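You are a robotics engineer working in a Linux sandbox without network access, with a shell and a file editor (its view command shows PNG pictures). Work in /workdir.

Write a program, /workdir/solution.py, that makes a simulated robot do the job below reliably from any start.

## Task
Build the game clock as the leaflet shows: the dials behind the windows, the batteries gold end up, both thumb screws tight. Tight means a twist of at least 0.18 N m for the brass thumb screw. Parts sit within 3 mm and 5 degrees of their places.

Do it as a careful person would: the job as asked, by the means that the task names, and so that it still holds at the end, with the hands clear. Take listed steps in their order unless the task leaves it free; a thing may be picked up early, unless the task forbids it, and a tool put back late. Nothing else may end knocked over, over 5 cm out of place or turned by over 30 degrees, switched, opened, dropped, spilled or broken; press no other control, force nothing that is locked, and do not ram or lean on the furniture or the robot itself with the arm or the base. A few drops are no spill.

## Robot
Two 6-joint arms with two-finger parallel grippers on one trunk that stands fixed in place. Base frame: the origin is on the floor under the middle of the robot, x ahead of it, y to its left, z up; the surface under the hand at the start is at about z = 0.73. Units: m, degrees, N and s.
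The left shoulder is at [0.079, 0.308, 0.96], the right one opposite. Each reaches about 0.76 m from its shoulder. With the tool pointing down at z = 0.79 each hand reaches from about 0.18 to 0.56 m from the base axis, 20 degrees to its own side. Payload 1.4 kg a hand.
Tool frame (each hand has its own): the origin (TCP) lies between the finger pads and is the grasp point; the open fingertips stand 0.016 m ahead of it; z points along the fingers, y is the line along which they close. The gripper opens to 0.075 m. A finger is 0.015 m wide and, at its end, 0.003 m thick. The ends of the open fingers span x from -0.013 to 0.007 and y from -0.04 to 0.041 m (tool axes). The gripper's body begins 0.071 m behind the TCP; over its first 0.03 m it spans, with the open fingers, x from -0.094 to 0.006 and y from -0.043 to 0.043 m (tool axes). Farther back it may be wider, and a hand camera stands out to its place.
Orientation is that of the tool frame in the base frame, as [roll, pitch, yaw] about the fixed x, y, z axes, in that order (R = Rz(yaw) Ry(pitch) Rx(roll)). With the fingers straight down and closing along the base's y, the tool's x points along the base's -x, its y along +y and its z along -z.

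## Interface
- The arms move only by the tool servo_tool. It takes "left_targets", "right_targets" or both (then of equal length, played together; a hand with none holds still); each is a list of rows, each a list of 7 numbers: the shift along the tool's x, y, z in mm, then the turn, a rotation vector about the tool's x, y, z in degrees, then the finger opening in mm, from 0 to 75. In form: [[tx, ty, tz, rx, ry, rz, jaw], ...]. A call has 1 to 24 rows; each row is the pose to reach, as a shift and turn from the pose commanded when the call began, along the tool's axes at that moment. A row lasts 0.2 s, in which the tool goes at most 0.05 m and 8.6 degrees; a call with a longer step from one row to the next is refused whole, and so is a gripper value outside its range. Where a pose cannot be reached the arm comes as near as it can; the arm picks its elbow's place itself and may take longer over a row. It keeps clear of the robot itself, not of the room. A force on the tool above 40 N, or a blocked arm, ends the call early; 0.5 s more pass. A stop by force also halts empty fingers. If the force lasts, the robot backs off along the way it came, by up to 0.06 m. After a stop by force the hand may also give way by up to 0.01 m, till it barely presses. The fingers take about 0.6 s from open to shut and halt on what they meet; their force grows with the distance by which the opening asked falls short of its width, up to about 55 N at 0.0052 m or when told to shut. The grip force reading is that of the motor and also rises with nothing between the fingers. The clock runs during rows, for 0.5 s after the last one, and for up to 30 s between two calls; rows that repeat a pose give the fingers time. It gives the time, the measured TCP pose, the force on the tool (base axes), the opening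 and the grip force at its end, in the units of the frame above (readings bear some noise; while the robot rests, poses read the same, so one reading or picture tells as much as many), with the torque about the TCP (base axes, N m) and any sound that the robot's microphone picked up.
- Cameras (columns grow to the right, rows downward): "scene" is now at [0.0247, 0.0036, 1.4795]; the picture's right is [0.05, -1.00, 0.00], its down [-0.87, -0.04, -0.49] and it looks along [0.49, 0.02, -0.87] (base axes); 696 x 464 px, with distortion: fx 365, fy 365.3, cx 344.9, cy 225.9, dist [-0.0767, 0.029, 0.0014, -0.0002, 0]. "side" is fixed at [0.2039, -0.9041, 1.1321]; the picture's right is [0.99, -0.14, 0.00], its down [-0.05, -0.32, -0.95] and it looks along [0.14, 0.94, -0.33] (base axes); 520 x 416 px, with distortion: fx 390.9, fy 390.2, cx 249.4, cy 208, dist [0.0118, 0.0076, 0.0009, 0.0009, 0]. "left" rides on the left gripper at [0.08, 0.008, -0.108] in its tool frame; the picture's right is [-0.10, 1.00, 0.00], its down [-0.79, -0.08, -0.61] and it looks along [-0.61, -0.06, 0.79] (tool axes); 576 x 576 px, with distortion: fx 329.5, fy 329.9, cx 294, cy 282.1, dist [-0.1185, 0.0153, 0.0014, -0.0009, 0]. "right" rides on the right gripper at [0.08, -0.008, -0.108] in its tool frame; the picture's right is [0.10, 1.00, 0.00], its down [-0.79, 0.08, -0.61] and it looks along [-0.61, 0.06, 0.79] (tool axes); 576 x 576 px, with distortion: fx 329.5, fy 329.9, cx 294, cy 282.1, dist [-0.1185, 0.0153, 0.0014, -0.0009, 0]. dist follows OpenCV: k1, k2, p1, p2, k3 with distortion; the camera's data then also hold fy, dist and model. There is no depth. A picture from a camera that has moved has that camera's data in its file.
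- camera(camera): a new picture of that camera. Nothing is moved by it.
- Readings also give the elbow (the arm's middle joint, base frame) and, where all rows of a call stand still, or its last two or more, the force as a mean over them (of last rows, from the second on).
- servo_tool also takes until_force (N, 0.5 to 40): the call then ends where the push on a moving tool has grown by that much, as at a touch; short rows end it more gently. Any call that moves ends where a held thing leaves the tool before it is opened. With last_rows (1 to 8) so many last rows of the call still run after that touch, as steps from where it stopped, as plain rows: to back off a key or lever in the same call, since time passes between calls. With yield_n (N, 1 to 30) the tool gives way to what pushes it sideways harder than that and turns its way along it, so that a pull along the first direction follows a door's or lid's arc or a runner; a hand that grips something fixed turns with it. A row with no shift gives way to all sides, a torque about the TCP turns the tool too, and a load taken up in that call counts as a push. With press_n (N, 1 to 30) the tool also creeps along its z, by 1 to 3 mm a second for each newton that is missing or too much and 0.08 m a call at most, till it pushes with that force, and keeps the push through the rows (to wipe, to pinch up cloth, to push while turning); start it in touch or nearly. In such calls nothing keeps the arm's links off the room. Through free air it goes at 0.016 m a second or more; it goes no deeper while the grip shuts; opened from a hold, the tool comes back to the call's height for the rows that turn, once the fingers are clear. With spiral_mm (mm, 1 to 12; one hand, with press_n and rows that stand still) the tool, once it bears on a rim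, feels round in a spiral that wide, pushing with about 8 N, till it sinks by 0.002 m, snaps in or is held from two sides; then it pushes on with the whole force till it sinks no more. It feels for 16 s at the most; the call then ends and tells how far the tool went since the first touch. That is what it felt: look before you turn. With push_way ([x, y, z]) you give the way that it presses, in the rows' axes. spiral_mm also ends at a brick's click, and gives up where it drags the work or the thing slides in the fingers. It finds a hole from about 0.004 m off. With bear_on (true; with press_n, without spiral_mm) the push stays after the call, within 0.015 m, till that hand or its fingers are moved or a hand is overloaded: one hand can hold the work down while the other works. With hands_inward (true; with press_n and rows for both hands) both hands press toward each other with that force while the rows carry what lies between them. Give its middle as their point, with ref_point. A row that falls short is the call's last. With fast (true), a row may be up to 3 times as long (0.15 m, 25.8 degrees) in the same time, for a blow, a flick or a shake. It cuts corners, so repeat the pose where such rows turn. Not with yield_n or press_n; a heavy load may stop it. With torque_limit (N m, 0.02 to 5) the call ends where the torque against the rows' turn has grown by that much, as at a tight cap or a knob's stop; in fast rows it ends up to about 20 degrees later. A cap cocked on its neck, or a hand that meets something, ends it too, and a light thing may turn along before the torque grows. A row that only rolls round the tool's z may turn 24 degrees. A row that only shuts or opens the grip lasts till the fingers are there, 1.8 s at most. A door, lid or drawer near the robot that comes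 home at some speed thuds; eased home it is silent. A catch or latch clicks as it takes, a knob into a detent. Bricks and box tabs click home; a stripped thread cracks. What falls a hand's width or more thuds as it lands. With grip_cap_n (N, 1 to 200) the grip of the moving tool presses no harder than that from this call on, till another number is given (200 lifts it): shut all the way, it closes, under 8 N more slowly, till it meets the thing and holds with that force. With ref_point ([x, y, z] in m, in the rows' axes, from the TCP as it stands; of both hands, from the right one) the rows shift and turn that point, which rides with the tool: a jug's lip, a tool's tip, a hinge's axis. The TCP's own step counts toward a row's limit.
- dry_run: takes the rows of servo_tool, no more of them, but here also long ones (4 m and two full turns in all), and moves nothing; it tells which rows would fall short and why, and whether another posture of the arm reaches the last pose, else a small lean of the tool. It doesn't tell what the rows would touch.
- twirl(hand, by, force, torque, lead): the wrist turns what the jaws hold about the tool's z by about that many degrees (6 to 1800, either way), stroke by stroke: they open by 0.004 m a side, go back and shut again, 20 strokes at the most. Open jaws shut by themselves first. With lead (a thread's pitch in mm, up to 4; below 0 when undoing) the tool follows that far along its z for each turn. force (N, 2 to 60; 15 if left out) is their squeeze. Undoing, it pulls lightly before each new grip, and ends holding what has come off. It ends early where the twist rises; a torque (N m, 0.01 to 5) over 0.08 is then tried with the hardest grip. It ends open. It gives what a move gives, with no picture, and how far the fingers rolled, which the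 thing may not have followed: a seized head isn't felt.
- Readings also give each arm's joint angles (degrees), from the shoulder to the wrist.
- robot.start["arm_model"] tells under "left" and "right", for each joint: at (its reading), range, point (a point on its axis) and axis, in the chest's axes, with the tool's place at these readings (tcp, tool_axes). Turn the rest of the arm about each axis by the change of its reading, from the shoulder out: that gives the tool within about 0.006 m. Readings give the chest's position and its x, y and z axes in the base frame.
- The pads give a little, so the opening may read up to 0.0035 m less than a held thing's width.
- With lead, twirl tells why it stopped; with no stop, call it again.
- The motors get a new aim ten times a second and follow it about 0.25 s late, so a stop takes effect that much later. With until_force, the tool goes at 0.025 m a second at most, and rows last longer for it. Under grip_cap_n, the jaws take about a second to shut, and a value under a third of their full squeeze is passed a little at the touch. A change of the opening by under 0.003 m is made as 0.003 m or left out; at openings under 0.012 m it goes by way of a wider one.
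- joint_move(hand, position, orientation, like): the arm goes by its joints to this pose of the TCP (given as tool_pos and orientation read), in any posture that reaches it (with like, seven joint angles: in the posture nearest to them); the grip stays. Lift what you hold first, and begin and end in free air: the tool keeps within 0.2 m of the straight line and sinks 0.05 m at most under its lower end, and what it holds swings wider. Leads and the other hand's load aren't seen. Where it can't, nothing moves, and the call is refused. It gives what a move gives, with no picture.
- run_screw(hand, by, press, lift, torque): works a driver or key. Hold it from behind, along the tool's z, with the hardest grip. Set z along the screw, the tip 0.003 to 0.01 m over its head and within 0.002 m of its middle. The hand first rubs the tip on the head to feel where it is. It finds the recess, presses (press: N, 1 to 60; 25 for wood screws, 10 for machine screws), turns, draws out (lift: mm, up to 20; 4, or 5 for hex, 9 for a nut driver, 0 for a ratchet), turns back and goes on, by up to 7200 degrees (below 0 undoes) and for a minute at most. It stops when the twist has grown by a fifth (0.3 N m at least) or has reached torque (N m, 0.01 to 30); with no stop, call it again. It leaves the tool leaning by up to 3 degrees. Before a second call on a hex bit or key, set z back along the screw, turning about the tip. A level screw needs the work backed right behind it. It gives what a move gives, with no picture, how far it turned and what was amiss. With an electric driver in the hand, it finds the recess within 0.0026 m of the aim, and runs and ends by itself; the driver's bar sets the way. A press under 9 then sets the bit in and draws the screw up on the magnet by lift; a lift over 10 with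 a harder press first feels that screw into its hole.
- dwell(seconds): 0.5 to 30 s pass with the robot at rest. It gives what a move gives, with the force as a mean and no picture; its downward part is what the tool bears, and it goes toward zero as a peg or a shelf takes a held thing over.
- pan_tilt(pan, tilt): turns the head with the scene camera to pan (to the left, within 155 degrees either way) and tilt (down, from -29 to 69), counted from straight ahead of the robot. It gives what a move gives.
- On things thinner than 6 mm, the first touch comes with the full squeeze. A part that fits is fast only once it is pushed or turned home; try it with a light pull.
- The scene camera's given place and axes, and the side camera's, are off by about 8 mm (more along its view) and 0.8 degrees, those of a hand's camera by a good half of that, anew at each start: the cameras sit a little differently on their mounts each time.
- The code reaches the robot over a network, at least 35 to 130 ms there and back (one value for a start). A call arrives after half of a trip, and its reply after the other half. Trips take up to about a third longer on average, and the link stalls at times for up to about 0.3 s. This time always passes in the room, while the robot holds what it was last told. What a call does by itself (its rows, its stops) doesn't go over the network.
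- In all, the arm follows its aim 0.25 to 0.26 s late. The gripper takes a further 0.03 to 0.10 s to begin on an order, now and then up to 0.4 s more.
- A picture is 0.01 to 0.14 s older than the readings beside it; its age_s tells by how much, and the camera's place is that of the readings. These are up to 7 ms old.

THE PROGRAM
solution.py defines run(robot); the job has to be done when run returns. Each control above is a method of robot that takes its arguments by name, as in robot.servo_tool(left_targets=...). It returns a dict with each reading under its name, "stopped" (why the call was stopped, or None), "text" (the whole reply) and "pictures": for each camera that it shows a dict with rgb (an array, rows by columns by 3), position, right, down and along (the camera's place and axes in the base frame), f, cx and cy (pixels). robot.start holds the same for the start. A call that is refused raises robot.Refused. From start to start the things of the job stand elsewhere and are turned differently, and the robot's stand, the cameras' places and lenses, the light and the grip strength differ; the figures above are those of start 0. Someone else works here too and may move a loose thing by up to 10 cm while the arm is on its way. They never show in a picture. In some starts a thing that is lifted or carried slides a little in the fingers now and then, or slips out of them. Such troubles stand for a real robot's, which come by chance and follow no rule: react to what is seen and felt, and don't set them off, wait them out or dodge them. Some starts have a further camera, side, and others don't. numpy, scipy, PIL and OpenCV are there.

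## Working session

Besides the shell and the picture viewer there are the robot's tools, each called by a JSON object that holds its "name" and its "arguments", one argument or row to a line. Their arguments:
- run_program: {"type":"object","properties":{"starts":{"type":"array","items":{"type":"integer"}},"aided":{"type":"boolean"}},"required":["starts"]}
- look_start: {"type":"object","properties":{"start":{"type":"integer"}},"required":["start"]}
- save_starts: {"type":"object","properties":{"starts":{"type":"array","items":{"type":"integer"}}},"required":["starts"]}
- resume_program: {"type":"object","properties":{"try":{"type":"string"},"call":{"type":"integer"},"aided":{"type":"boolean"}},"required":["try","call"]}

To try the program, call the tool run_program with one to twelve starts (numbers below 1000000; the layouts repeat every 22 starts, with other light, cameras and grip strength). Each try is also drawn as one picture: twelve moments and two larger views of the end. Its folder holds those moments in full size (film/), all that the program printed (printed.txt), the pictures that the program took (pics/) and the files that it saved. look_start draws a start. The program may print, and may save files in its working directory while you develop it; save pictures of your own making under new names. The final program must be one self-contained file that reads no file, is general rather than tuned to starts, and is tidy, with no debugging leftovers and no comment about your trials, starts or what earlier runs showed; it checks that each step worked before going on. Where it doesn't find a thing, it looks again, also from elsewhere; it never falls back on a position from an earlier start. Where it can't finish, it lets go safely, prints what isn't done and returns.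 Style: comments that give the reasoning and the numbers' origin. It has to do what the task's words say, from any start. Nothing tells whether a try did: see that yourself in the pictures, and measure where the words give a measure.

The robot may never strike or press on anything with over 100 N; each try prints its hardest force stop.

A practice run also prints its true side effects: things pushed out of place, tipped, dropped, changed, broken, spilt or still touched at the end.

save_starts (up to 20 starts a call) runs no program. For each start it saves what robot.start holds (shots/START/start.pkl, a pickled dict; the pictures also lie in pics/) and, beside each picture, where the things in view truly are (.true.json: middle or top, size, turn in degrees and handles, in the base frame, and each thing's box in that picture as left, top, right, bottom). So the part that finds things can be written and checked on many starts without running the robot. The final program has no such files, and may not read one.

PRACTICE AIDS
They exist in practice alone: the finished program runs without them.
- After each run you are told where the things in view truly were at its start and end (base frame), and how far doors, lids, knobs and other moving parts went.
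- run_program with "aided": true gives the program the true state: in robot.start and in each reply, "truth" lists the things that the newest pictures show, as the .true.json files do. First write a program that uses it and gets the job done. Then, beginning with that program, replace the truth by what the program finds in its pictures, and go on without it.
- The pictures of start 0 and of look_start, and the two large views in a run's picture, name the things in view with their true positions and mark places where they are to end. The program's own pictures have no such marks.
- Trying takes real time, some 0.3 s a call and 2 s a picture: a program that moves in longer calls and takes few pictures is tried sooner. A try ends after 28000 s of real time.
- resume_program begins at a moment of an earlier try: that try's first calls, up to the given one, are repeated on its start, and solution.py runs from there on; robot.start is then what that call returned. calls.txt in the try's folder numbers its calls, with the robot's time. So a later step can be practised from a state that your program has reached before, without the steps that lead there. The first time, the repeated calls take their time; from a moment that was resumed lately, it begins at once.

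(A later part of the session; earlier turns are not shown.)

```bash
cd /workdir; cat src/00_head.py src/10_geometry.py src/20_kinematics.py src/30_shapes.py src/35_parts.py
```

```text
"""Build the game clock with two soft arms and their hand cameras.

The arms' readings are degrees off and their joints stick, so nothing is done blind:

* every part has a solid model that is fitted to the edges in the hand cameras' pictures;
* one Kalman filter holds the poses of all parts together with the errors of both arms;
* grips and paths are searched against those models;
* a part is put into its hole by light, measured pecks, and is looked at afterwards.

Lengths are in metres and angles in radians, except in the part drawings (mm).
"""
import cv2
import numpy as np
from scipy.spatial.transform import Rotation

MM = 1e-3
DEG = np.pi / 180
TABLE = 0.73  # height of the table top, as the task gives it
X, Y, Z = np.eye(3)


class Trouble(Exception):
    """A step did not work; the caller looks again and tries anew."""
# ------------------------------------------------------------------------------- geometry
# A pose is a 4 x 4 matrix; a small motion is (shift, rotation vector). Most take stacks.

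def turn(vector):
    vector = np.asarray(vector, float)
    return Rotation.from_rotvec(vector.reshape(-1, 3)).as_matrix().reshape(vector.shape + (3,))


def about(axis, angle):
    return turn(np.multiply.outer(angle, axis))


def pose(R=np.eye(3), p=(0, 0, 0)):
    T = np.zeros(np.broadcast_shapes(np.shape(R)[:-2], np.shape(p)[:-1]) + (4, 4))
    T[..., :3, :3], T[..., :3, 3], T[..., 3, 3] = R, p, 1
    return T


def shifted(T, shift):
    return pose(T[..., :3, :3], T[..., :3, 3] + shift)


def inv(T):
    R = np.swapaxes(T[..., :3, :3], -1, -2)
    return pose(R, -(R @ T[..., :3, 3:])[..., 0])


def apply(T, points):
    """Points (n, 3) under one pose or under each of a stack; one point (3,) likewise."""
    points = np.asarray(points, float)
    if points.ndim == 1:
        return T[..., :3, :3] @ points + T[..., :3, 3]
    return points @ np.swapaxes(T[..., :3, :3], -1, -2) + T[..., None, :3, 3]


def nudge(motion):
    return pose(turn(motion[..., 3:]), motion[..., :3])


def gap(A, B):
    """The motion in A's axes that leads from A to B."""
    D = inv(A) @ B
    return np.concatenate([D[..., :3, 3], Rotation.from_matrix(D[..., :3, :3]).as_rotvec()], -1)


def adjoint(T):
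    """Carries a small motion from the axes of T into those of its parent."""
    R = T[:3, :3]
    return np.block([[R, np.cross(T[:3, 3], R.T).T], [np.zeros((3, 3)), R]])


def norm(v):
    return np.sqrt(np.sum(np.square(v), -1))


def unit(v):
    return v / (norm(v)[..., None] + 1e-12)


def angle_between(a, b):
    return np.arctan2(norm(np.cross(a, b)), np.sum(np.multiply(a, b), -1))


def swing(a, b):
    """The least rotation that takes direction a to direction b."""
    return about(unit(np.cross(a, b)), angle_between(a, b))


def spread(shift, rotation):
    """Covariance of a small motion from standard deviations in mm and degrees."""
    return np.diag(np.r_[np.broadcast_to(shift, 3) * MM, np.broadcast_to(rotation, 3) * DEG] ** 2)


def grid(*axes):
    return np.stack(np.meshgrid(*axes, indexing="ij"), -1).reshape(-1, len(axes))
# ----------------------------------------------------------------------------- kinematics
# The chain of robot.start["arm_model"], restated with zero angles where the upper arm stands
# upright, the forearm level and the fingers point down.

UPPER_ARM, FOREARM, WRIST_DROP = 0.264, np.array([0.245, 0, 0.06]), 0.074
JOINTS = (((0, 0, 0), Z), ((0.02, 0, 0), Y), (UPPER_ARM * Z, Y), (FOREARM, Y),
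          (-WRIST_DROP * Z, X), ((0, 0, 0), Z))
FLANGE = pose(np.diag([-1.0, 1, -1]), (-0.044, 0, -0.1663))
LOW = np.array([-148, -88, -88, -178, -88, -118]) * DEG
HIGH = np.array([173, 118, 85, -2, 88, 118]) * DEG


def chain(base, q):
    """The frames of the six joints and of the tool, for joint angles (..., 6)."""
    frames = [base]
    for j, (offset, axis) in enumerate(JOINTS):
        frames.append(frames[-1] @ pose(about(axis, q[..., j]), offset))
    return frames[1:] + [frames[-1] @ FLANGE]


def solve(base, tool):
    """Joint angles (elbow up) for tool poses; NaN where the arm is too short."""
    wrist = inv(base) @ tool @ inv(FLANGE)
    p = wrist[..., :3, 3]
    q1 = np.arctan2(p[..., 1], p[..., 0])
    R = about(Z, -q1) @ wrist[..., :3, :3]
    pitch = np.arctan2(R[..., 0, 2], R[..., 2, 2])
    out = np.hypot(p[..., 0], p[..., 1]) - JOINTS[1][0][0] + WRIST_DROP * np.sin(pitch)
    up = p[..., 2] + WRIST_DROP * np.cos(pitch)
    fore = norm(FOREARM)
    cosine = (out ** 2 + up ** 2 - UPPER_ARM ** 2 - fore ** 2) / (2 * UPPER_ARM * fore)
    bend = np.arccos(np.where(np.abs(cosine) <= 1, cosine, np.nan))
    q2 = np.arctan2(out, up) - np.arctan2(fore * np.sin(bend), UPPER_ARM + fore * np.cos(bend))
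    q3 = bend - np.arctan2(FOREARM[0], FOREARM[2])
    return np.stack([q1, q2, q3, pitch - q2 - q3, -np.arcsin(np.clip(R[..., 1, 2], -1, 1)),
                     np.arctan2(R[..., 1, 0], R[..., 1, 1])], -1)


def jacobian(frames):
    """Motion of the tool per joint, as (velocity of the base origin, spin) in base axes."""
    axes = np.stack([F[..., :3, :3] @ axis for F, (_, axis) in zip(frames, JOINTS)], -2)
    points = np.stack([F[..., :3, 3] for F in frames[:6]], -2)
    return np.swapaxes(np.concatenate([np.cross(points, axes), axes], -1), -1, -2)


def levers(frames, point, force):
    """The torque on each joint of a force that acts at a point."""
    return np.einsum("...ij,...i->...j", jacobian(frames),
                     np.concatenate([np.broadcast_to(force, point.shape), np.cross(point, force)], -1))


def room(q):
    """How far the joints are from their limits; the elbow's limit is the stretched arm."""
    stretch = q[..., 2] + np.arctan2(FOREARM[0], FOREARM[2])
    least = np.minimum(np.minimum(q - LOW, HIGH - q).min(-1), stretch - 12 * DEG)
    return np.nan_to_num(least, nan=-1.0)
# --------------------------------------------------------------------------------- shapes

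# Colours as a white-balanced hand camera shows them when the table's green reads 85.
PAINT = {"table": (37, 85, 85), "wood": (72, 40, 23), "pine": (170, 155, 120),
         "brass": (125, 98, 18), "orange": (145, 58, 17), "red": (135, 30, 30),
         "blue": (9, 29, 80), "dark": (24, 25, 28), "white": (178, 180, 180),
         "hole": (5, 5, 5), "steel": (45, 62, 62), "thread": (140, 140, 135), "slot": (95, 80, 60),
         "glass": (120, 135, 140)}
COLOURS = list(PAINT)
UNSEEN = len(COLOURS)  # the label of pixels that tell nothing


def box(colour, x, y, z, solid=True):
    span = np.sort([x, y, z], 1) * MM
    return span.mean(1), np.diff(span)[:, 0] / 2, (0, 1, 2), False, COLOURS.index(colour), solid


def rod(colour, radius, span, at=(0, 0), axis=2, solid=True):
    """A cylinder along z or y. Its numbers are kept in an order that puts the axis last."""
    return (np.r_[at, np.mean(span)] * MM, np.array([radius, radius, np.ptp(span) / 2]) * MM,
            (0, 1, 2) if axis == 2 else (0, 2, 1), True, COLOURS.index(colour), solid)


def disc(colour, radius, level, at=(0, 0), axis=2):
    """A hole or a ring, drawn as a film on the face that lies at this level."""
    return rod(colour, radius, (level - 0.1, level + 0.1), at, axis, solid=False)


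class Shape:
    """A union of boxes and cylinders."""

    def __init__(self, pieces):
        self.centre, self.half, self.order, self.round, self.colour, self.solid = map(
            np.array, zip(*pieces))
        self.back = np.argsort(self.order, 1)
        every = np.arange(len(pieces))
        self.corners = np.stack([self.place(every, c) for c in grid(*[(-1, 1)] * 3)], 1)
        self.low, self.high = self.corners.min((0, 1)), self.corners.max((0, 1))
        self.middle, self.radius = (self.low + self.high) / 2, norm(self.high - self.low) / 2
        self.skin, self.normal, self.tint, self.area = self.surface(self.radius / 9)
        self.body = self.surface(max(self.radius / 7, 3 * MM), rims=True)[0]

    def place(self, piece, u):
        """Points of pieces, from coordinates that run from -1 to 1 across each."""
        return np.take_along_axis(self.centre[piece] + self.half[piece] * u, self.back[piece], -1)

    def surface(self, step, rims=False):
        """Points on the outside, with their normals, colours and the area each stands for."""
        piece, spots, normals, areas = [], [], [], []
        for i, half in enumerate(self.half):
            counts = np.maximum(np.round(2 * half / step), 1).astype(int)
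            ticks = [np.linspace(-1, 1, n + 1) if rims else (np.arange(n) + 0.5) * 2 / n - 1
                     for n in counts]
            cell = 2 * half / counts
            faces = []
            for k in (2,) if self.round[i] else range(3):
                for side in (-1, 1):
                    u = grid(*ticks[:k], [side], *ticks[k + 1:])
                    u = u[norm(u[:, :2]) <= 1] if self.round[i] else u
                    faces.append((u, np.eye(3)[k] * side + 0 * u, cell.prod() / cell[k]))
            if self.round[i]:
                n = max(8, 3 * counts[0])
                a, z = grid(np.arange(n) * 2 * np.pi / n, ticks[2]).T
                u = np.c_[np.cos(a), np.sin(a), z]
                faces.append((u, u * (1, 1, 0), 2 * np.pi * half[0] / n * cell[2]))
            for u, normal, area in faces:
                piece += [i] * len(u)
                areas += [area] * len(u)
                spots.append(u)
                normals.append(normal[:, self.back[i]])
        piece, normals = np.array(piece), np.vstack(normals)
        points = self.place(piece, np.vstack(spots))
        outside = self.distances(points + normals * 0.02 * MM).min(-1) > 0
        outside &= self.solid[piece] | (not rims)
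        return points[outside], normals[outside], self.colour[piece][outside], np.array(areas)[outside]

    def distances(self, points, pieces=slice(None)):
        """Signed distance of points from each piece (a lower bound near its edges)."""
        half, rods = self.half[pieces], self.round[pieces]
        d = np.abs(points[..., self.order[pieces]] - self.centre[pieces])
        d[..., rods, 0] = d[..., rods, 1] = np.hypot(d[..., rods, 0], d[..., rods, 1])
        d -= half
        d[..., rods, 1] = -1
        return norm(np.maximum(d, 0)) + np.minimum(d.max(-1), 0)

    def distance(self, points):
        return self.distances(points, self.solid).min(-1)

    def cast(self, eye, rays):
        """Where rays first meet the shape: their length, the colour and the kind of face."""
        start = (eye[self.order] - self.centre).astype(np.float32)
        way = rays.astype(np.float32)[:, self.order] + np.float32(1e-9)
        middle, across = -start / way, self.half.astype(np.float32) / np.abs(way)
        near, far = middle - across, middle + across
        r = self.round
        a = np.sum(way[:, r, :2] ** 2, -1)
        middle = -np.sum(way[:, r, :2] * start[r, :2], -1) / a
        miss = (way[:, r, 0] * start[r, 1] - way[:, r, 1] * start[r, 0]) ** 2 / a
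        across = np.sqrt(np.maximum(self.half[r, 0] ** 2 - miss, 0) / a)
        near[:, r, :2], far[:, r, :2] = (middle - across)[..., None], (middle + across)[..., None]
        length = near.max(-1)
        length[(length >= far.min(-1)) | (length <= 0)] = np.inf
        every, first = np.arange(len(rays)), length.argmin(1)
        return length[every, first], self.colour[first], self.order[first, near[every, first].argmax(-1)]

    def edges(self, eye, step):
        """Points along all edges and outlines: their piece, place in it and direction."""
        piece, spots, ways = [], [], []
        for i, half in enumerate(self.half):
            ticks = [(np.arange(n) + 0.5) * 2 / max(n, 1) - 1
                     for n in np.round(2 * half / step).astype(int)]
            if self.round[i]:
                n = max(10, int(2 * np.pi * half[0] / step))
                a, z = grid(np.arange(n) * 2 * np.pi / n, (-1, 1)).T
                rims = np.c_[np.cos(a), np.sin(a), z], np.c_[-np.sin(a), np.cos(a), 0 * z]
                x, y, _ = eye[self.order[i]] - self.centre[i]
                graze = np.arccos(min(1, half[0] / np.hypot(x, y)))
                a, z = grid(np.arctan2(y, x) + np.array([-graze, graze]), ticks[2]).T
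                lines = [rims, (np.c_[np.cos(a), np.sin(a), z], Z)]
            else:
                lines = [(grid(*[ticks[k] if j == k else (-1, 1) for j in range(3)]), np.eye(3)[k])
                         for k in range(3)]
            for u, way in lines:
                piece += [i] * len(u)
                spots.append(u)
                ways.append((way + 0 * u)[:, self.back[i]])
        return np.array(piece), np.vstack(spots), np.vstack(ways)
# ---------------------------------------------------------------------------------- parts
# Drawings in mm, measured in close pictures. Each part stands upright on z = 0, with x along
# it; windows and dials face -y.

def both(make):
    return make(-1) + make(1)


def plunger(colour):
    return [rod(colour, 11.9, (28, 40)), rod("steel", 3.7, (0, 28))]


DRAWINGS = {
    "case": [box("wood", (-82, 82), (-36, -30), (2, 104)), box("wood", (-82, 82), (30, 36), (2, 104)),
             box("dark", (-82, 82), (-30, 30), (2.5, 16)), box("dark", (-82, 82), (5.5, 30), (16, 74)),
             box("dark", (-10.4, 10.4), (-26, 5.5), (16, 74)), box("dark", (-6, 6), (-26, 30), (74, 92)),
             rod("steel", 1.7, (92, 102))]
    + both(lambda s: [box("wood", (s * 82, s * 108), (-36, 36), (2, 104)),
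                      box("dark", (s * 75.6, s * 82), (-26, 5.5), (16, 74)),
                      box("dark", (-6, 6), (s * 7, s * 9.3), (92, 96.5)),
                      disc("brass", 5.7, 104, (s * 95, 0)), disc("hole", 2.7, 104.1, (s * 95, 0)),
                      disc("hole", 7.3, 74, (s * 43, 19.3)),
                      rod("brass", 30.5, (-37, -36), (s * 43, 49), 1), disc("dark", 26.8, -37, (s * 43, 49), 1)]),
    "pane": [box("glass", (-81, 81), (-1.5, 1.5), (0, 86))],
    "movement": [box("dark", (-32, 32), (-14.6, 14.8), (0, 64)),
                 box("white", (-32, 32), (-14.8, -14.6), (0, 64)), box("red", (-6.9, 6.9), (5, 14.8), (64, 76))],
    "battery": [rod("blue", 6.8, (0, 34.7)), rod("brass", 6.8, (34.7, 48.7)), rod("white", 2.6, (48.7, 50))],
    "rocker": [box("orange", (-55, 55), (-6.1, 6.1), (0, 8)), disc("hole", 2.2, 8), disc("hole", 2.2, 0)],
    "top": [box("wood", (-108, 108), (-36, 36), (6, 12.4)), box("brass", (-16, 16), (-6.5, 6.5), (12.4, 29)),
            box("wood", (-70, 70), (-10, 10), (0, 6))]
    + both(lambda s: [rod("brass", 8.1, (12.4, 20.7), (s * 43, 0)), disc("hole", 4, 20.7, (s * 43, 0)),
                      disc("hole", 3.6, 12.4, (s * 95, 0))]),
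    "black plunger": plunger("dark"),
    "white plunger": plunger("white"),
    "screw": [rod("brass", 11.8, (21, 31)), rod("brass", 6.7, (16, 21)), rod("thread", 2.4, (0, 16))],
    "holder": [box("pine", (-80, 80), (-25, 25), (0, 22))],
    "rocker rest": [box("pine", (-50, 50), (-20, 20), (0, 2))]
    + both(lambda s: [box("pine", (s * 36, s * 44), (-20, 20), (2, 12))]),
    "pane holder": [box("pine", (-95, 95), (-25, 25), (0, 20)),
                    box("slot", (-82, 82), (-2, 2), (19.9, 20.1), solid=False)],
}
SHAPES = {kind: Shape(pieces) for kind, pieces in DRAWINGS.items()}
ROUND = ("battery", "black plunger", "white plunger", "screw")

# The colour by which each kind is first noticed, large and sure kinds before small ones.
SIGNS = {"wood": ("case", "top"), "pine": ("pane holder", "holder", "rocker rest"),
         "red": ("movement",), "orange": ("rocker",), "blue": ("battery",), "brass": ("screw",),
         "white": ("white plunger",), "dark": ("black plunger",)}

# How things can lie: turned about their x and y by so many degrees. A screw or a plunger on
# its side leans on its head's rim and on its tip.
LIES = {"movement": ((0, 0), (90, 0), (-90, 0), (0, 90), (0, -90)),
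        "battery": ((0, 0), (90, 0)), "rocker": ((0, 0), (90, 0)),
        "black plunger": ((0, 0), (74, 0), (180, 0)), "white plunger": ((0, 0), (74, 0), (180, 0)),
        "screw": ((66, 0), (90, 0), (180, 0))}


def resting(kind, lie):
    """The pose of a part that lies so on z = 0, with its middle over the origin."""
    shape, R = SHAPES[kind], about(Y, lie[1] * DEG) @ about(X, lie[0] * DEG)
    lowest = (shape.body @ R[2]).min() if any(lie) else 0
    return pose(R, -(R @ shape.middle) * (1, 1, 0) - lowest * Z)


RESTING = {kind: [resting(kind, lie) for lie in LIES.get(kind, [(0, 0)])] for kind in SHAPES}

# The least and the most that a blob of such a colour covers (square mm).
SIZES = {"wood": (3000, 90000), "pine": (1200, 50000), "red": (40, 900), "orange": (300, 4000),
         "blue": (30, 1800), "brass": (120, 1600), "white": (180, 1800), "dark": (180, 1800)}
```

```bash
cd /workdir; cat src/40_vision.py src/45_arm.py
```

```text
# --------------------------------------------------------------------------------- vision

# Edges are sought in these mixtures of R, G and B; brightness counts little, since shadows
# change it too.
MIX = np.array([[1, -0.5, -0.5], [0, 0.87, -0.87], [0.2, 0.2, 0.2]], np.float32)
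PAINT_MIX = np.array(list(PAINT.values())) @ MIX.T

# Typical looks of each colour in light, in shade and (brass) when it mirrors the table:
# log(R / G), log(B / G) and log(G / the table's G), each channel raised by 8 against noise.
LOOKS = {"table": ((-0.75, 0, 0), (-0.5, 0, 0.3), (-0.75, -0.03, -0.7), (-0.38, 0, 0.3)),
         "wood": ((0.5, -0.5, -0.6), (0.33, -0.3, -0.3), (0.5, -0.35, -1.3), (0.25, -0.3, -1.0)),
         "pine": ((0.08, -0.25, 0.6), (0.05, -0.35, -0.1), (0.05, -0.18, 0.7)),
         "brass": ((0.25, -1.2, 0.2), (0.2, -0.7, 0.5), (0.1, -1.2, -0.6), (-0.25, -0.9, -0.8)),
         "orange": ((0.75, -1.0, -0.2), (0.62, -0.55, 0.1)),
         "red": ((1.25, -0.05, -0.7), (0.8, 0, -0.2)),
         "blue": ((-0.8, 0.8, -0.8), (-0.6, 0.5, -1.1)),
         "dark": ((0, 0.05, -0.9), (0, 0, -1.7), (-0.25, 0, -1.3), (-0.05, 0.03, -0.25)),
         "white": ((0, 0, 0.8), (-0.08, 0, 0.45))}


def colour_table():
    """The nearest look for each cell of a grid over the three logarithms (16 steps a unit)."""
    names = [COLOURS.index(name) for name, looks in LOOKS.items() for _ in looks]
    cells = grid(*[np.arange(-40, 40, dtype=np.float32) / 16] * 3)
    far = [norm((cells - look) * (1, 1, 0.3)).astype(np.float32) for look in sum(LOOKS.values(), ())]
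    return np.array(names, np.uint8)[np.argmin(far, 0)].reshape(80, 80, 80)


def agreement():
    """What a label (column) says for a surface of a colour (row): 1 for it, below 0 against."""
    table = np.full((len(COLOURS), UNSEEN + 1), -1.0, np.float32)
    table[:, COLOURS.index("table")], table[:, UNSEEN] = -1.5, 0
    np.fill_diagonal(table, 1)
    for colour, label, value in (("wood", "dark", 0), ("wood", "orange", 0.3), ("wood", "pine", -0.3),
                                 ("pine", "white", 0.3), ("white", "pine", 0), ("orange", "wood", 0),
                                 ("brass", "wood", 0), ("brass", "pine", 0), ("brass", "dark", 0),
                                 ("blue", "dark", 0), ("dark", "wood", -0.3), ("dark", "table", -0.5),
                                 ("hole", "dark", 1), ("hole", "wood", 0), ("thread", "white", 2),
                                 ("thread", "dark", 1), ("thread", "pine", 1), ("thread", "brass", 0)):
        table[COLOURS.index(colour), COLOURS.index(label)] = value
    table[[COLOURS.index(colour) for colour in ("steel", "glass", "slot")]] = 0
    return table


LABELS, AGREE = colour_table(), agreement()


class Lens:
    def __init__(self, picture):
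        self.f = np.array([picture["f"], picture["fy"]])
        self.centre = np.array([picture["cx"], picture["cy"]])
        self.dist = np.array(picture["dist"], float)
        self.size = np.array(picture["rgb"].shape[1::-1])

    def project(self, points):
        """Pixels of points in the camera's axes; those behind it land far outside."""
        depth = np.maximum(points[..., 2], 5 * MM)
        x, y = points[..., 0] / depth, points[..., 1] / depth
        k1, k2, p1, p2, k3 = self.dist
        r = np.minimum(x * x + y * y, 4)
        gain = 1 + r * (k1 + r * (k2 + r * k3))
        seen = np.stack([x * gain + 2 * p1 * x * y + p2 * (r + 2 * x * x),
                         y * gain + 2 * p2 * x * y + p1 * (r + 2 * y * y)], -1)
        return np.where(depth[..., None] > 5 * MM, np.clip(seen, -3, 3), -3) * self.f + self.centre

    def rays(self, pixels):
        K = np.array([[self.f[0], 0, self.centre[0]], [0, self.f[1], self.centre[1]], Z])
        flat = cv2.undistortPointsIter(np.asarray(pixels, float).reshape(-1, 1, 2), K, self.dist,
                                       None, None, (cv2.TERM_CRITERIA_COUNT, 15, 0))
        return np.c_[flat[:, 0], np.ones(len(flat))]


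def lookup(image, pixels):
    """An image's values at pixels; its border stands for everything outside."""
    u = np.clip(pixels[..., 0] + 0.5, 0, image.shape[1] - 1).astype(int)
    v = np.clip(pixels[..., 1] + 0.5, 0, image.shape[0] - 1).astype(int)
    return image[v, u]


def cast(scene, rays):
    """Casts camera rays at (shape, pose) pairs; what they miss is taken for table."""
    depth, colour, face = np.full(len(rays), 9.0), np.zeros(len(rays), int), np.zeros(len(rays), int)
    ways = unit(rays)
    for shape, T in scene:
        middle = apply(T, shape.middle)
        near = np.flatnonzero(norm(middle - ways * (ways @ middle)[:, None]) < shape.radius)
        if len(near):
            found = shape.cast(inv(T)[:3, 3], rays[near] @ T[:3, :3])
            first = found[0] < depth[near]
            depth[near[first]], colour[near[first]], face[near[first]] = (a[first] for a in found)
    return depth, colour, face


class View:
    """One picture, with its colours sorted out and the robot's own hand masked."""

    def __init__(self, picture, lens, exposure):
        self.lens = lens
        rgb = cv2.GaussianBlur(picture["rgb"].astype(np.float32), (0, 0), 0.7)
        # The grey gripper body fills the bottom middle of every picture: the white reference.
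        height, width = rgb.shape[:2]
        grey = rgb[-height // 10:, 2 * width // 5:3 * width // 5].mean((0, 1))
        rgb *= grey[1] / grey
        log = np.log(rgb + 8)
        red, blue = log[..., 0] - log[..., 1], log[..., 2] - log[..., 1]
        teal = rgb[::4, ::4, 1][(red[::4, ::4] < -0.45) & (np.abs(blue[::4, ::4]) < 0.2)]
        self.exposure = float(np.median(teal)) if len(teal) > 800 else exposure
        self.features = rgb @ MIX.T * np.float32(PAINT["table"][1] / self.exposure)
        cells = (np.clip(a * 16 + 40.5, 0, 79).astype(np.uint8)
                 for a in (red, blue, log[..., 1] - np.float32(np.log(self.exposure + 8))))
        self.light = cv2.dilate(self.features[..., 2], np.ones((5, 5)))
        self.colours = LABELS[tuple(cells)]
        self.labels = self.colours

    def hide(self, mask):
        self.labels = np.where(mask, np.uint8(UNSEEN), self.colours)

    def marks(self, shape, T, others):
        """The edges of a shape at pose T that should show, among the other things.

        Returns points on them, the direction across each and the step of colour that way. A
        crease within one colour has a step of unknown sign, and so has mirroring steel.
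        """
        pixel = norm(apply(T, shape.middle)) / self.lens.f[0]
        piece, spot, way = shape.edges(inv(T)[:3, 3], pixel * np.clip(shape.radius / pixel / 25, 3, 8))
        points = shape.place(piece, spot)
        seen = apply(T, points)
        keep = np.flatnonzero(lookup(self.labels, self.lens.project(seen)) != UNSEEN)
        seen = seen[keep]
        across = unit(np.cross(seen, way[keep] @ T[:3, :3].T))
        ray, aside = seen / seen[:, 2:], across * 1.3 / self.lens.f[0]
        found = cast([(shape, T)] + others, np.vstack([ray, ray - aside, ray + aside]))
        depth, colour, face = (a.reshape(3, -1) for a in found)
        plain = colour[1] == colour[2]
        shows = ~plain | (face[1] != face[2]) | (np.abs(depth[1] - depth[2]) > 8 * MM)
        shows &= depth[0] > seen[:, 2] - 0.6 * MM
        step = PAINT_MIX[colour[2]] - PAINT_MIX[colour[1]] * ~plain[:, None]
        plain |= (colour[1:] == COLOURS.index("steel")).any(0)
        keep = keep[shows]
        self.dev = piece[keep], spot[keep]  # DEV
        return points[keep], across[shows] @ T[:3, :3], step[shows], plain[shows]

    def slopes(self, T, points, across):
        """Where marks fall, their normals there, and how far a small motion moves them."""
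        seen = apply(T, points)
        pixels = self.lens.project(seen)
        by_axis = (self.lens.project(seen[:, None] + T[:3, :3].T * 1e-5) - pixels[:, None]) / 1e-5
        along = np.einsum("nk,nkp->np", np.cross(across, seen @ T[:3, :3]), by_axis)
        normals = unit(along[:, ::-1] * (1, -1))
        normals *= np.sign(np.einsum("nk,nkp,np->n", across, by_axis, normals))[:, None]
        slope = np.einsum("nkp,np->nk", by_axis, normals)
        return pixels, normals, np.c_[slope, np.cross(points, slope)]

    def crossings(self, pixels, normals, step, plain, reach):
        """Edges of the right colour step along each normal: offsets and strengths (0 to 1)."""
        offsets = np.arange(-reach - 1.5, reach + 1.6, 0.5)
        profile = 0
        for aside in (-1.2, 0, 1.2):
            at = (pixels + aside * normals[:, ::-1] * (1, -1))[:, None] + offsets[:, None] * normals[:, None]
            profile = profile + cv2.remap(self.features, at.astype(np.float32), None, cv2.INTER_LINEAR,
                                          borderMode=cv2.BORDER_REPLICATE) / 3
        rise = np.einsum("nsk,nk->ns", profile[:, 4:] - profile[:, :-4], unit(step))
        rise[plain] = np.abs(rise[plain])
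        before, here, after = rise[:, :-2], rise[:, 1:-1], rise[:, 2:]
        # Steps under 2 are grain; a third of the expected step counts in full.
        full = np.clip(norm(step) / 3, 6, 18)[:, None]
        strength = np.clip((here - 2) / full, 0, 1) * (here >= before) * (here > after)
        fine = 0.25 * np.clip((before - after) / np.minimum(before - 2 * here + after, -1e-6), -1, 1)
        return offsets[3:-3] + fine, strength

    def search(self, T, marks, prior, rng):
        """The motion within the prior that lays the most marks on edges (cross-entropy search)."""
        points, across, step, plain = (m[::len(m) // 200 + 1] for m in marks)
        pixels, normals, J = self.slopes(T, points, across)
        doubt = np.sqrt(np.einsum("ni,ij,nj->n", J, prior, J).mean())
        if doubt < 0.6:
            return np.zeros(6)
        reach = int(min(3.5 * doubt + 2, 45))
        strength = self.crossings(pixels, normals, step, plain, reach)[1] * np.where(plain, 0.4, 1)[:, None]
        root = np.linalg.cholesky(prior)
        J, mean, scatter = J @ root, np.zeros(6), np.eye(6) * 1.5
        for _ in range(6):
            blur = max(0.35 * np.sqrt(np.einsum("ni,ij,nj->n", J, scatter, J).mean()), 0.7)
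            bell = np.exp(-0.5 * (np.arange(-int(6 * blur), int(6 * blur) + 1) / (2 * blur)) ** 2)
            near = np.minimum(cv2.filter2D(strength, -1, bell[None], borderType=cv2.BORDER_CONSTANT), 1)
            tries = np.vstack([mean, rng.multivariate_normal(mean, scatter, 400)])
            column = np.clip((tries @ J.T + reach) * 2 + 0.5, 0, near.shape[1] - 1).astype(int)
            score = 60 * near[np.arange(len(J)), column].mean(1) - 0.5 * norm(tries) ** 2
            best = tries[np.argsort(-score)[:24]]
            mean, scatter = best[:8].mean(0), np.cov(best.T) + 0.05 * scatter
        return root @ mean

    def align(self, marker, T, prior, rng):
        """Fits a pose near T (with this covariance) to the edges that marker(pose) names.

        Returns the motion from T, the edges' information on it (matrix, vector) and the share
        of the clear edges that were found; None if too little of the thing shows.
        """
        marks = marker(T)
        if len(marks[0]) < 10:
            return None
        motion = self.search(T, marks, prior, rng)
        if motion.any():
            marks = marker(T @ nudge(motion))
        points, across, step, plain = marks
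        # An edge has to show if its colours differ well, unless it lies in deep shade.
        lit = lookup(self.light, self.lens.project(apply(T @ nudge(motion), points))) > 17
        clear = ~plain & (norm(step) > 25) & lit
        if clear.sum() < 8:
            return None
        stiffness = np.linalg.inv(prior)
        for reach, soft in ((4, 1.5), (3, 1.0), (2, 0.7), (2, 0.5), (2, 0.5)):
            pixels, normals, J = self.slopes(T @ nudge(motion), points, across)
            offsets, strength = self.crossings(pixels, normals, step, plain, reach)
            pick = np.arange(len(J)), (strength * np.exp(-(offsets / reach) ** 2)).argmax(1)
            offsets, strength = offsets[pick], strength[pick]
            # A mark is good to 0.7 px. Beyond 60 marks, more of them share the same errors.
            weight = strength * np.where(plain, 0.4, 1) / (1 + (offsets / soft) ** 2)
            weight /= 0.7 ** 2 * max(1, weight.sum() / 60)
            matrix = J.T @ (J * weight[:, None])
            vector = J.T @ (weight * offsets) + matrix @ motion
            motion = np.linalg.solve(matrix + stiffness, vector)
        self.fit = pixels, normals, offsets, strength, marks  # DEV
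        # A long thing that has slid along itself misses only its ends, so the direction in
        # which the fewest edges are found counts as much as all the others.
        found = (strength > 0.3) & (np.abs(offsets) < 1.2) & clear
        A, B = (normals[m].T @ normals[m] + 1.5 * np.eye(2) for m in (clear, found))
        return motion, matrix, vector, (found.sum() / clear.sum() + np.linalg.eigvals(np.linalg.solve(A, B)).real.min()) / 2

    def match(self, shape, T, labels):
        """The area (px) of a shape at poses T whose colours agree with the labels, less that
        of the colours that don't. Only faces turned away are taken as hidden."""
        seen = apply(T, shape.skin)
        facing = np.maximum(-np.sum(seen * (shape.normal @ np.swapaxes(T[..., :3, :3], -1, -2)), -1), 0)
        area = shape.area * facing * self.lens.f.prod() / norm(seen) ** 3
        return np.sum(area * AGREE[shape.tint, lookup(labels, self.lens.project(seen))], -1)

    def outline(self, shape, T, margin):
        """A mask of all that a shape covers, grown by a margin (px)."""
        mask = np.zeros(self.labels.shape, np.uint8)
        seen = apply(T, shape.body)
        if seen[:, 2].max() > 0.02:
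            hull = cv2.convexHull(self.lens.project(seen[seen[:, 2] > 0.02]).round().astype(np.int32))
            cv2.fillConvexPoly(mask, hull, 1)
            cv2.polylines(mask, [hull], True, 1, 2 * margin + 1)
        return mask > 0

    def check(self, shape, T, others):
        """Compares the picture's colours with a shape at pose T.

        Returns how well they agree on its visible part (up to 1), how much of its main colour
        lies unexplained just outside it (as a share of that part), and that part's share.
        """
        pixels = self.lens.project(apply(T, shape.body))
        low, high = np.clip([pixels.min(0), pixels.max(0)], -0.3 * self.lens.size, 1.3 * self.lens.size)
        step = max((high - low).max() / 44, 0.7)
        ticks = [np.arange(a - 5 * step, b + 5 * step, step) for a, b in zip(low, high)]
        pixels = grid(*ticks)
        rays, label = self.lens.rays(pixels), lookup(self.labels, pixels)
        (depth, colour, _), behind = cast([(shape, T)], rays), cast(others, rays)[0]
        covers = (depth < 9).reshape(len(ticks[0]), -1).astype(np.uint8)
        shows = (depth < behind + MM) & (depth < 9) & (label != UNSEEN)
        telling = shows & AGREE[colour].any(1)
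        if not telling.any():
            return 0, 0, shows.sum() / (covers.sum() + 1)
        fringe = (cv2.dilate(covers, np.ones((11, 11))) > cv2.dilate(covers, np.ones((3, 3)))).ravel()
        spill = fringe & (behind >= 9) & (label == shape.colour[0])
        return AGREE[colour, label][telling].mean(), spill.sum() / telling.sum(), shows.sum() / covers.sum()

    def guess(self, kind, rest, blob, labels, camera, rng):
        """The places and turns on the table at which a kind, lying so, best explains a blob:
        (score, pose) of the best, and of the best that is turned clearly otherwise."""
        shape = SHAPES[kind]
        sign = next(COLOURS.index(colour) for colour, kinds in SIGNS.items() if kind in kinds)
        key = apply(rest, shape.skin[shape.tint == sign].mean(0))
        way = camera[:3, :3] @ self.lens.rays(blob.mean(0))[0]
        spot = camera[:3, 3] + way * (TABLE + key[2] - camera[2, 3]) / min(way[2], -0.05)
        size = np.r_[[0.25 * shape.skin[shape.tint == sign].std(0).max() + MM] * 2, 0.2]
        # Each eighth of a turn has its own search, so that no direction is lost early.
        sectors = 1 if kind in ROUND and abs(rest[2, 2]) > 0.99 else 8
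        best = np.c_[np.tile(spot[:2], (sectors, 1)), np.arange(sectors) * np.pi / 4]
        for shrink in (1.8, 1.2, 0.7, 0.4, 0.2):
            tries = best[:, None] + rng.normal(0, size * shrink, (len(best), 14, 3)) * (np.arange(14) > 0)[:, None]
            poses = pose(about(Z, tries[..., 2]), tries * (1, 1, 0) + TABLE * Z) @ shifted(rest, -key * (1, 1, 0))
            score = self.match(shape, inv(camera) @ poses, labels)
            pick = np.arange(len(best)), score.argmax(1)
            best, poses, score = tries[pick], poses[pick], score[pick]
            if shrink == 1.2:
                best = best[np.argsort(-score)[:4]]
        first = score.argmax()
        period = 1 if kind in ROUND + ("movement", "case") else 2
        turned = np.flatnonzero(np.cos(period * (best[:, 2] - best[first, 2])) < 0.8)
        return [(score[i], poses[i]) for i in [first, *turned[np.argsort(-score[turned])[:1]]]]
# ------------------------------------------------------------------------ model of an arm

# A finger in the tool frame (mm), measured with the other hand's camera. At each z: the x of
# its slanted far edge and its thickness; the edge near the camera runs straight along z.
FINGER = np.array([(16, -6, 2.5), (0, -18, 4.5), (-12, -27, 7), (-35, -44, 14.5), (-59, -62, 25),
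                   (-75, -85, 25)]) * MM
FINGER_NEAR = 6.5 * MM


def finger(z):
    return (np.interp(-z, -FINGER[:, 0], FINGER[:, k]) for k in (1, 2))


class Arm:
    """Where an arm truly is, from its readings and from the errors found so far.

    The errors come in six groups of six. For each joint: a fixed offset, sag in proportion
    to the hand's lever, play that falls to the side of the last motion, and a drift that
    takes up the rest and is forgotten as the arm moves on. Then the small displacements of
    the arm's base and of the camera on its mount.
    """
    DOUBT = np.r_[np.array([0.8, 0.8, 0.8, 2, 2, 2, 0.01, 0.5, 0.5, 2, 3, 3,
                            0.15, 0.05, 0.05, 0.08, 0.1, 0.1, 0.2, 0.2, 0.2, 0.3, 0.3, 0.3]) * DEG,
                  np.sqrt(np.diag(spread(1, (0.15, 0.15, 0.01)))), np.sqrt(np.diag(spread(5, 0.5)))]

    def __init__(self, name, slot, start):
        self.name, self.slots = name, slice(slot, slot + 36)
        points = np.add(start["arm_model"][name]["point"], start["chest position"])
        self.base = pose(p=np.round((*points[0, :2], points[1, 2]), 3))
        self.errors, self.side, self.q = np.zeros((6, 6)), np.zeros(6), None
        self.read(start)
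        picture = start["pictures"][name]
        axes = Rotation.from_matrix(np.c_[picture["right"], picture["down"], picture["along"]])
        self.mount = inv(chain(self.base, self.q)[-1]) @ pose(axes.as_matrix(), picture["position"])
        self.lens, self.exposure, self.gauged = Lens(picture), PAINT["table"][1], []

    def read(self, reply):
        """Takes the motors' angles from the tool's pose, which is given more finely than they."""
        R = Rotation.from_euler("xyz", reply[self.name + "_orientation"], degrees=True).as_matrix()
        q = solve(self.base, pose(R, reply[self.name + "_tool_pos"]))
        if np.isnan(q).any():
            mirror = -1 if self.name == "left" else 1
            q = (np.delete(reply[self.name + "_joint angles"], 2) - (0, 0, 90, 90, 90, 0)) * DEG
            q *= (mirror, 1, 1, 1, -mirror, -mirror)
        self.q, self.width = q, max(reply[self.name + "_width"], 0)

    def lever(self, q):
        frames = chain(self.base, q)
        return levers(frames, apply(frames[-1], (-0.04, 0, -0.1)), -Z / 0.3)

    def bend(self, q, side):
        offset, sag, play, drift = self.errors[:4]
        return offset + sag * self.lever(q) + play * side + drift

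    def frames(self, q=None, side=0):
        """The true frames at these motor angles, or as the arm stands."""
        if q is None:
            q, side = self.q, self.side
        return chain(self.base @ nudge(self.errors[4]), q + self.bend(q, side))

    def tool(self, q=None, side=0):
        return self.frames(q, side)[-1]

    def angles(self, tool, side=0):
        """The motor angles that bring the tool to these true poses."""
        q = solve(self.base @ nudge(self.errors[4]), tool)
        known = np.nan_to_num(q)
        return q - self.bend(known - self.errors[0], side)

    def eye(self):
        return self.mount @ nudge(self.errors[5])

    def camera(self):
        return self.tool() @ self.eye()

    def sway(self, camera=False):
        """The motion of the tool or the camera, in base axes, for each of the errors."""
        J = jacobian(self.frames())
        return np.hstack([J, J * self.lever(self.q), J * self.side, J, adjoint(self.base),
                          adjoint(self.camera()) * camera])

    def mask(self, width, margin):
        """The pixels that the hand covers; below the fingers' roots nothing is of use."""
        mask = np.zeros(self.lens.size[::-1], np.uint8)
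        for side in (-1, 1):
            rings = [[(x, side * (width / 2 + y), z) for x in (far, FINGER_NEAR) for y in (0, thick)]
                     for z, far, thick in FINGER[:5]]
            rings = self.lens.project(apply(inv(self.eye()), np.array(rings))).round().astype(np.int32)
            for pair in zip(rings, rings[1:]):
                hull = cv2.convexHull(np.vstack(pair))
                cv2.fillConvexPoly(mask, hull, 1)
                cv2.polylines(mask, [hull], True, 1, 2 * margin + 1)
        root = self.lens.project(apply(inv(self.eye()), (FINGER_NEAR, 0, FINGER[4, 0])))
        mask[int(root[1]) - 15:] = mask[:3] = mask[:, :3] = mask[:, -3:] = 1
        return mask > 0

    def finger_marks(self, T):
        """The outline of the fingertips, as marks for View.align; T is the tool in the camera."""
        z = np.linspace(14, -10, 13) * MM
        far, thick = finger(z)
        points, across = [], []
        for side in (-1, 1):
            outer = np.c_[0 * z + FINGER_NEAR, side * (self.width / 2 + thick), z]
            inner = np.c_[far, 0 * z + side * self.width / 2, z]
            tip = np.array([FINGER_NEAR, side * (self.width / 2 + FINGER[0, 2] / 2), FINGER[0, 0]])
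            lines = [(outer, side * Y), (tip + np.outer(np.linspace(-0.4, 0.4, 5), Y * MM), Z)]
            for line, outward in lines + [(inner, -side * Y)] * (self.width > 0.03):
                way = unit(np.cross(line - inv(T)[:3, 3], np.gradient(line, axis=0)))
                points.append(line)
                across.append(way * np.sign(way @ outward)[:, None])
        points = np.vstack(points)
        step = PAINT_MIX[COLOURS.index("table")] - PAINT_MIX[COLOURS.index("dark")]
        return points, np.vstack(across), step + 0 * points, np.zeros(len(points), bool)
```

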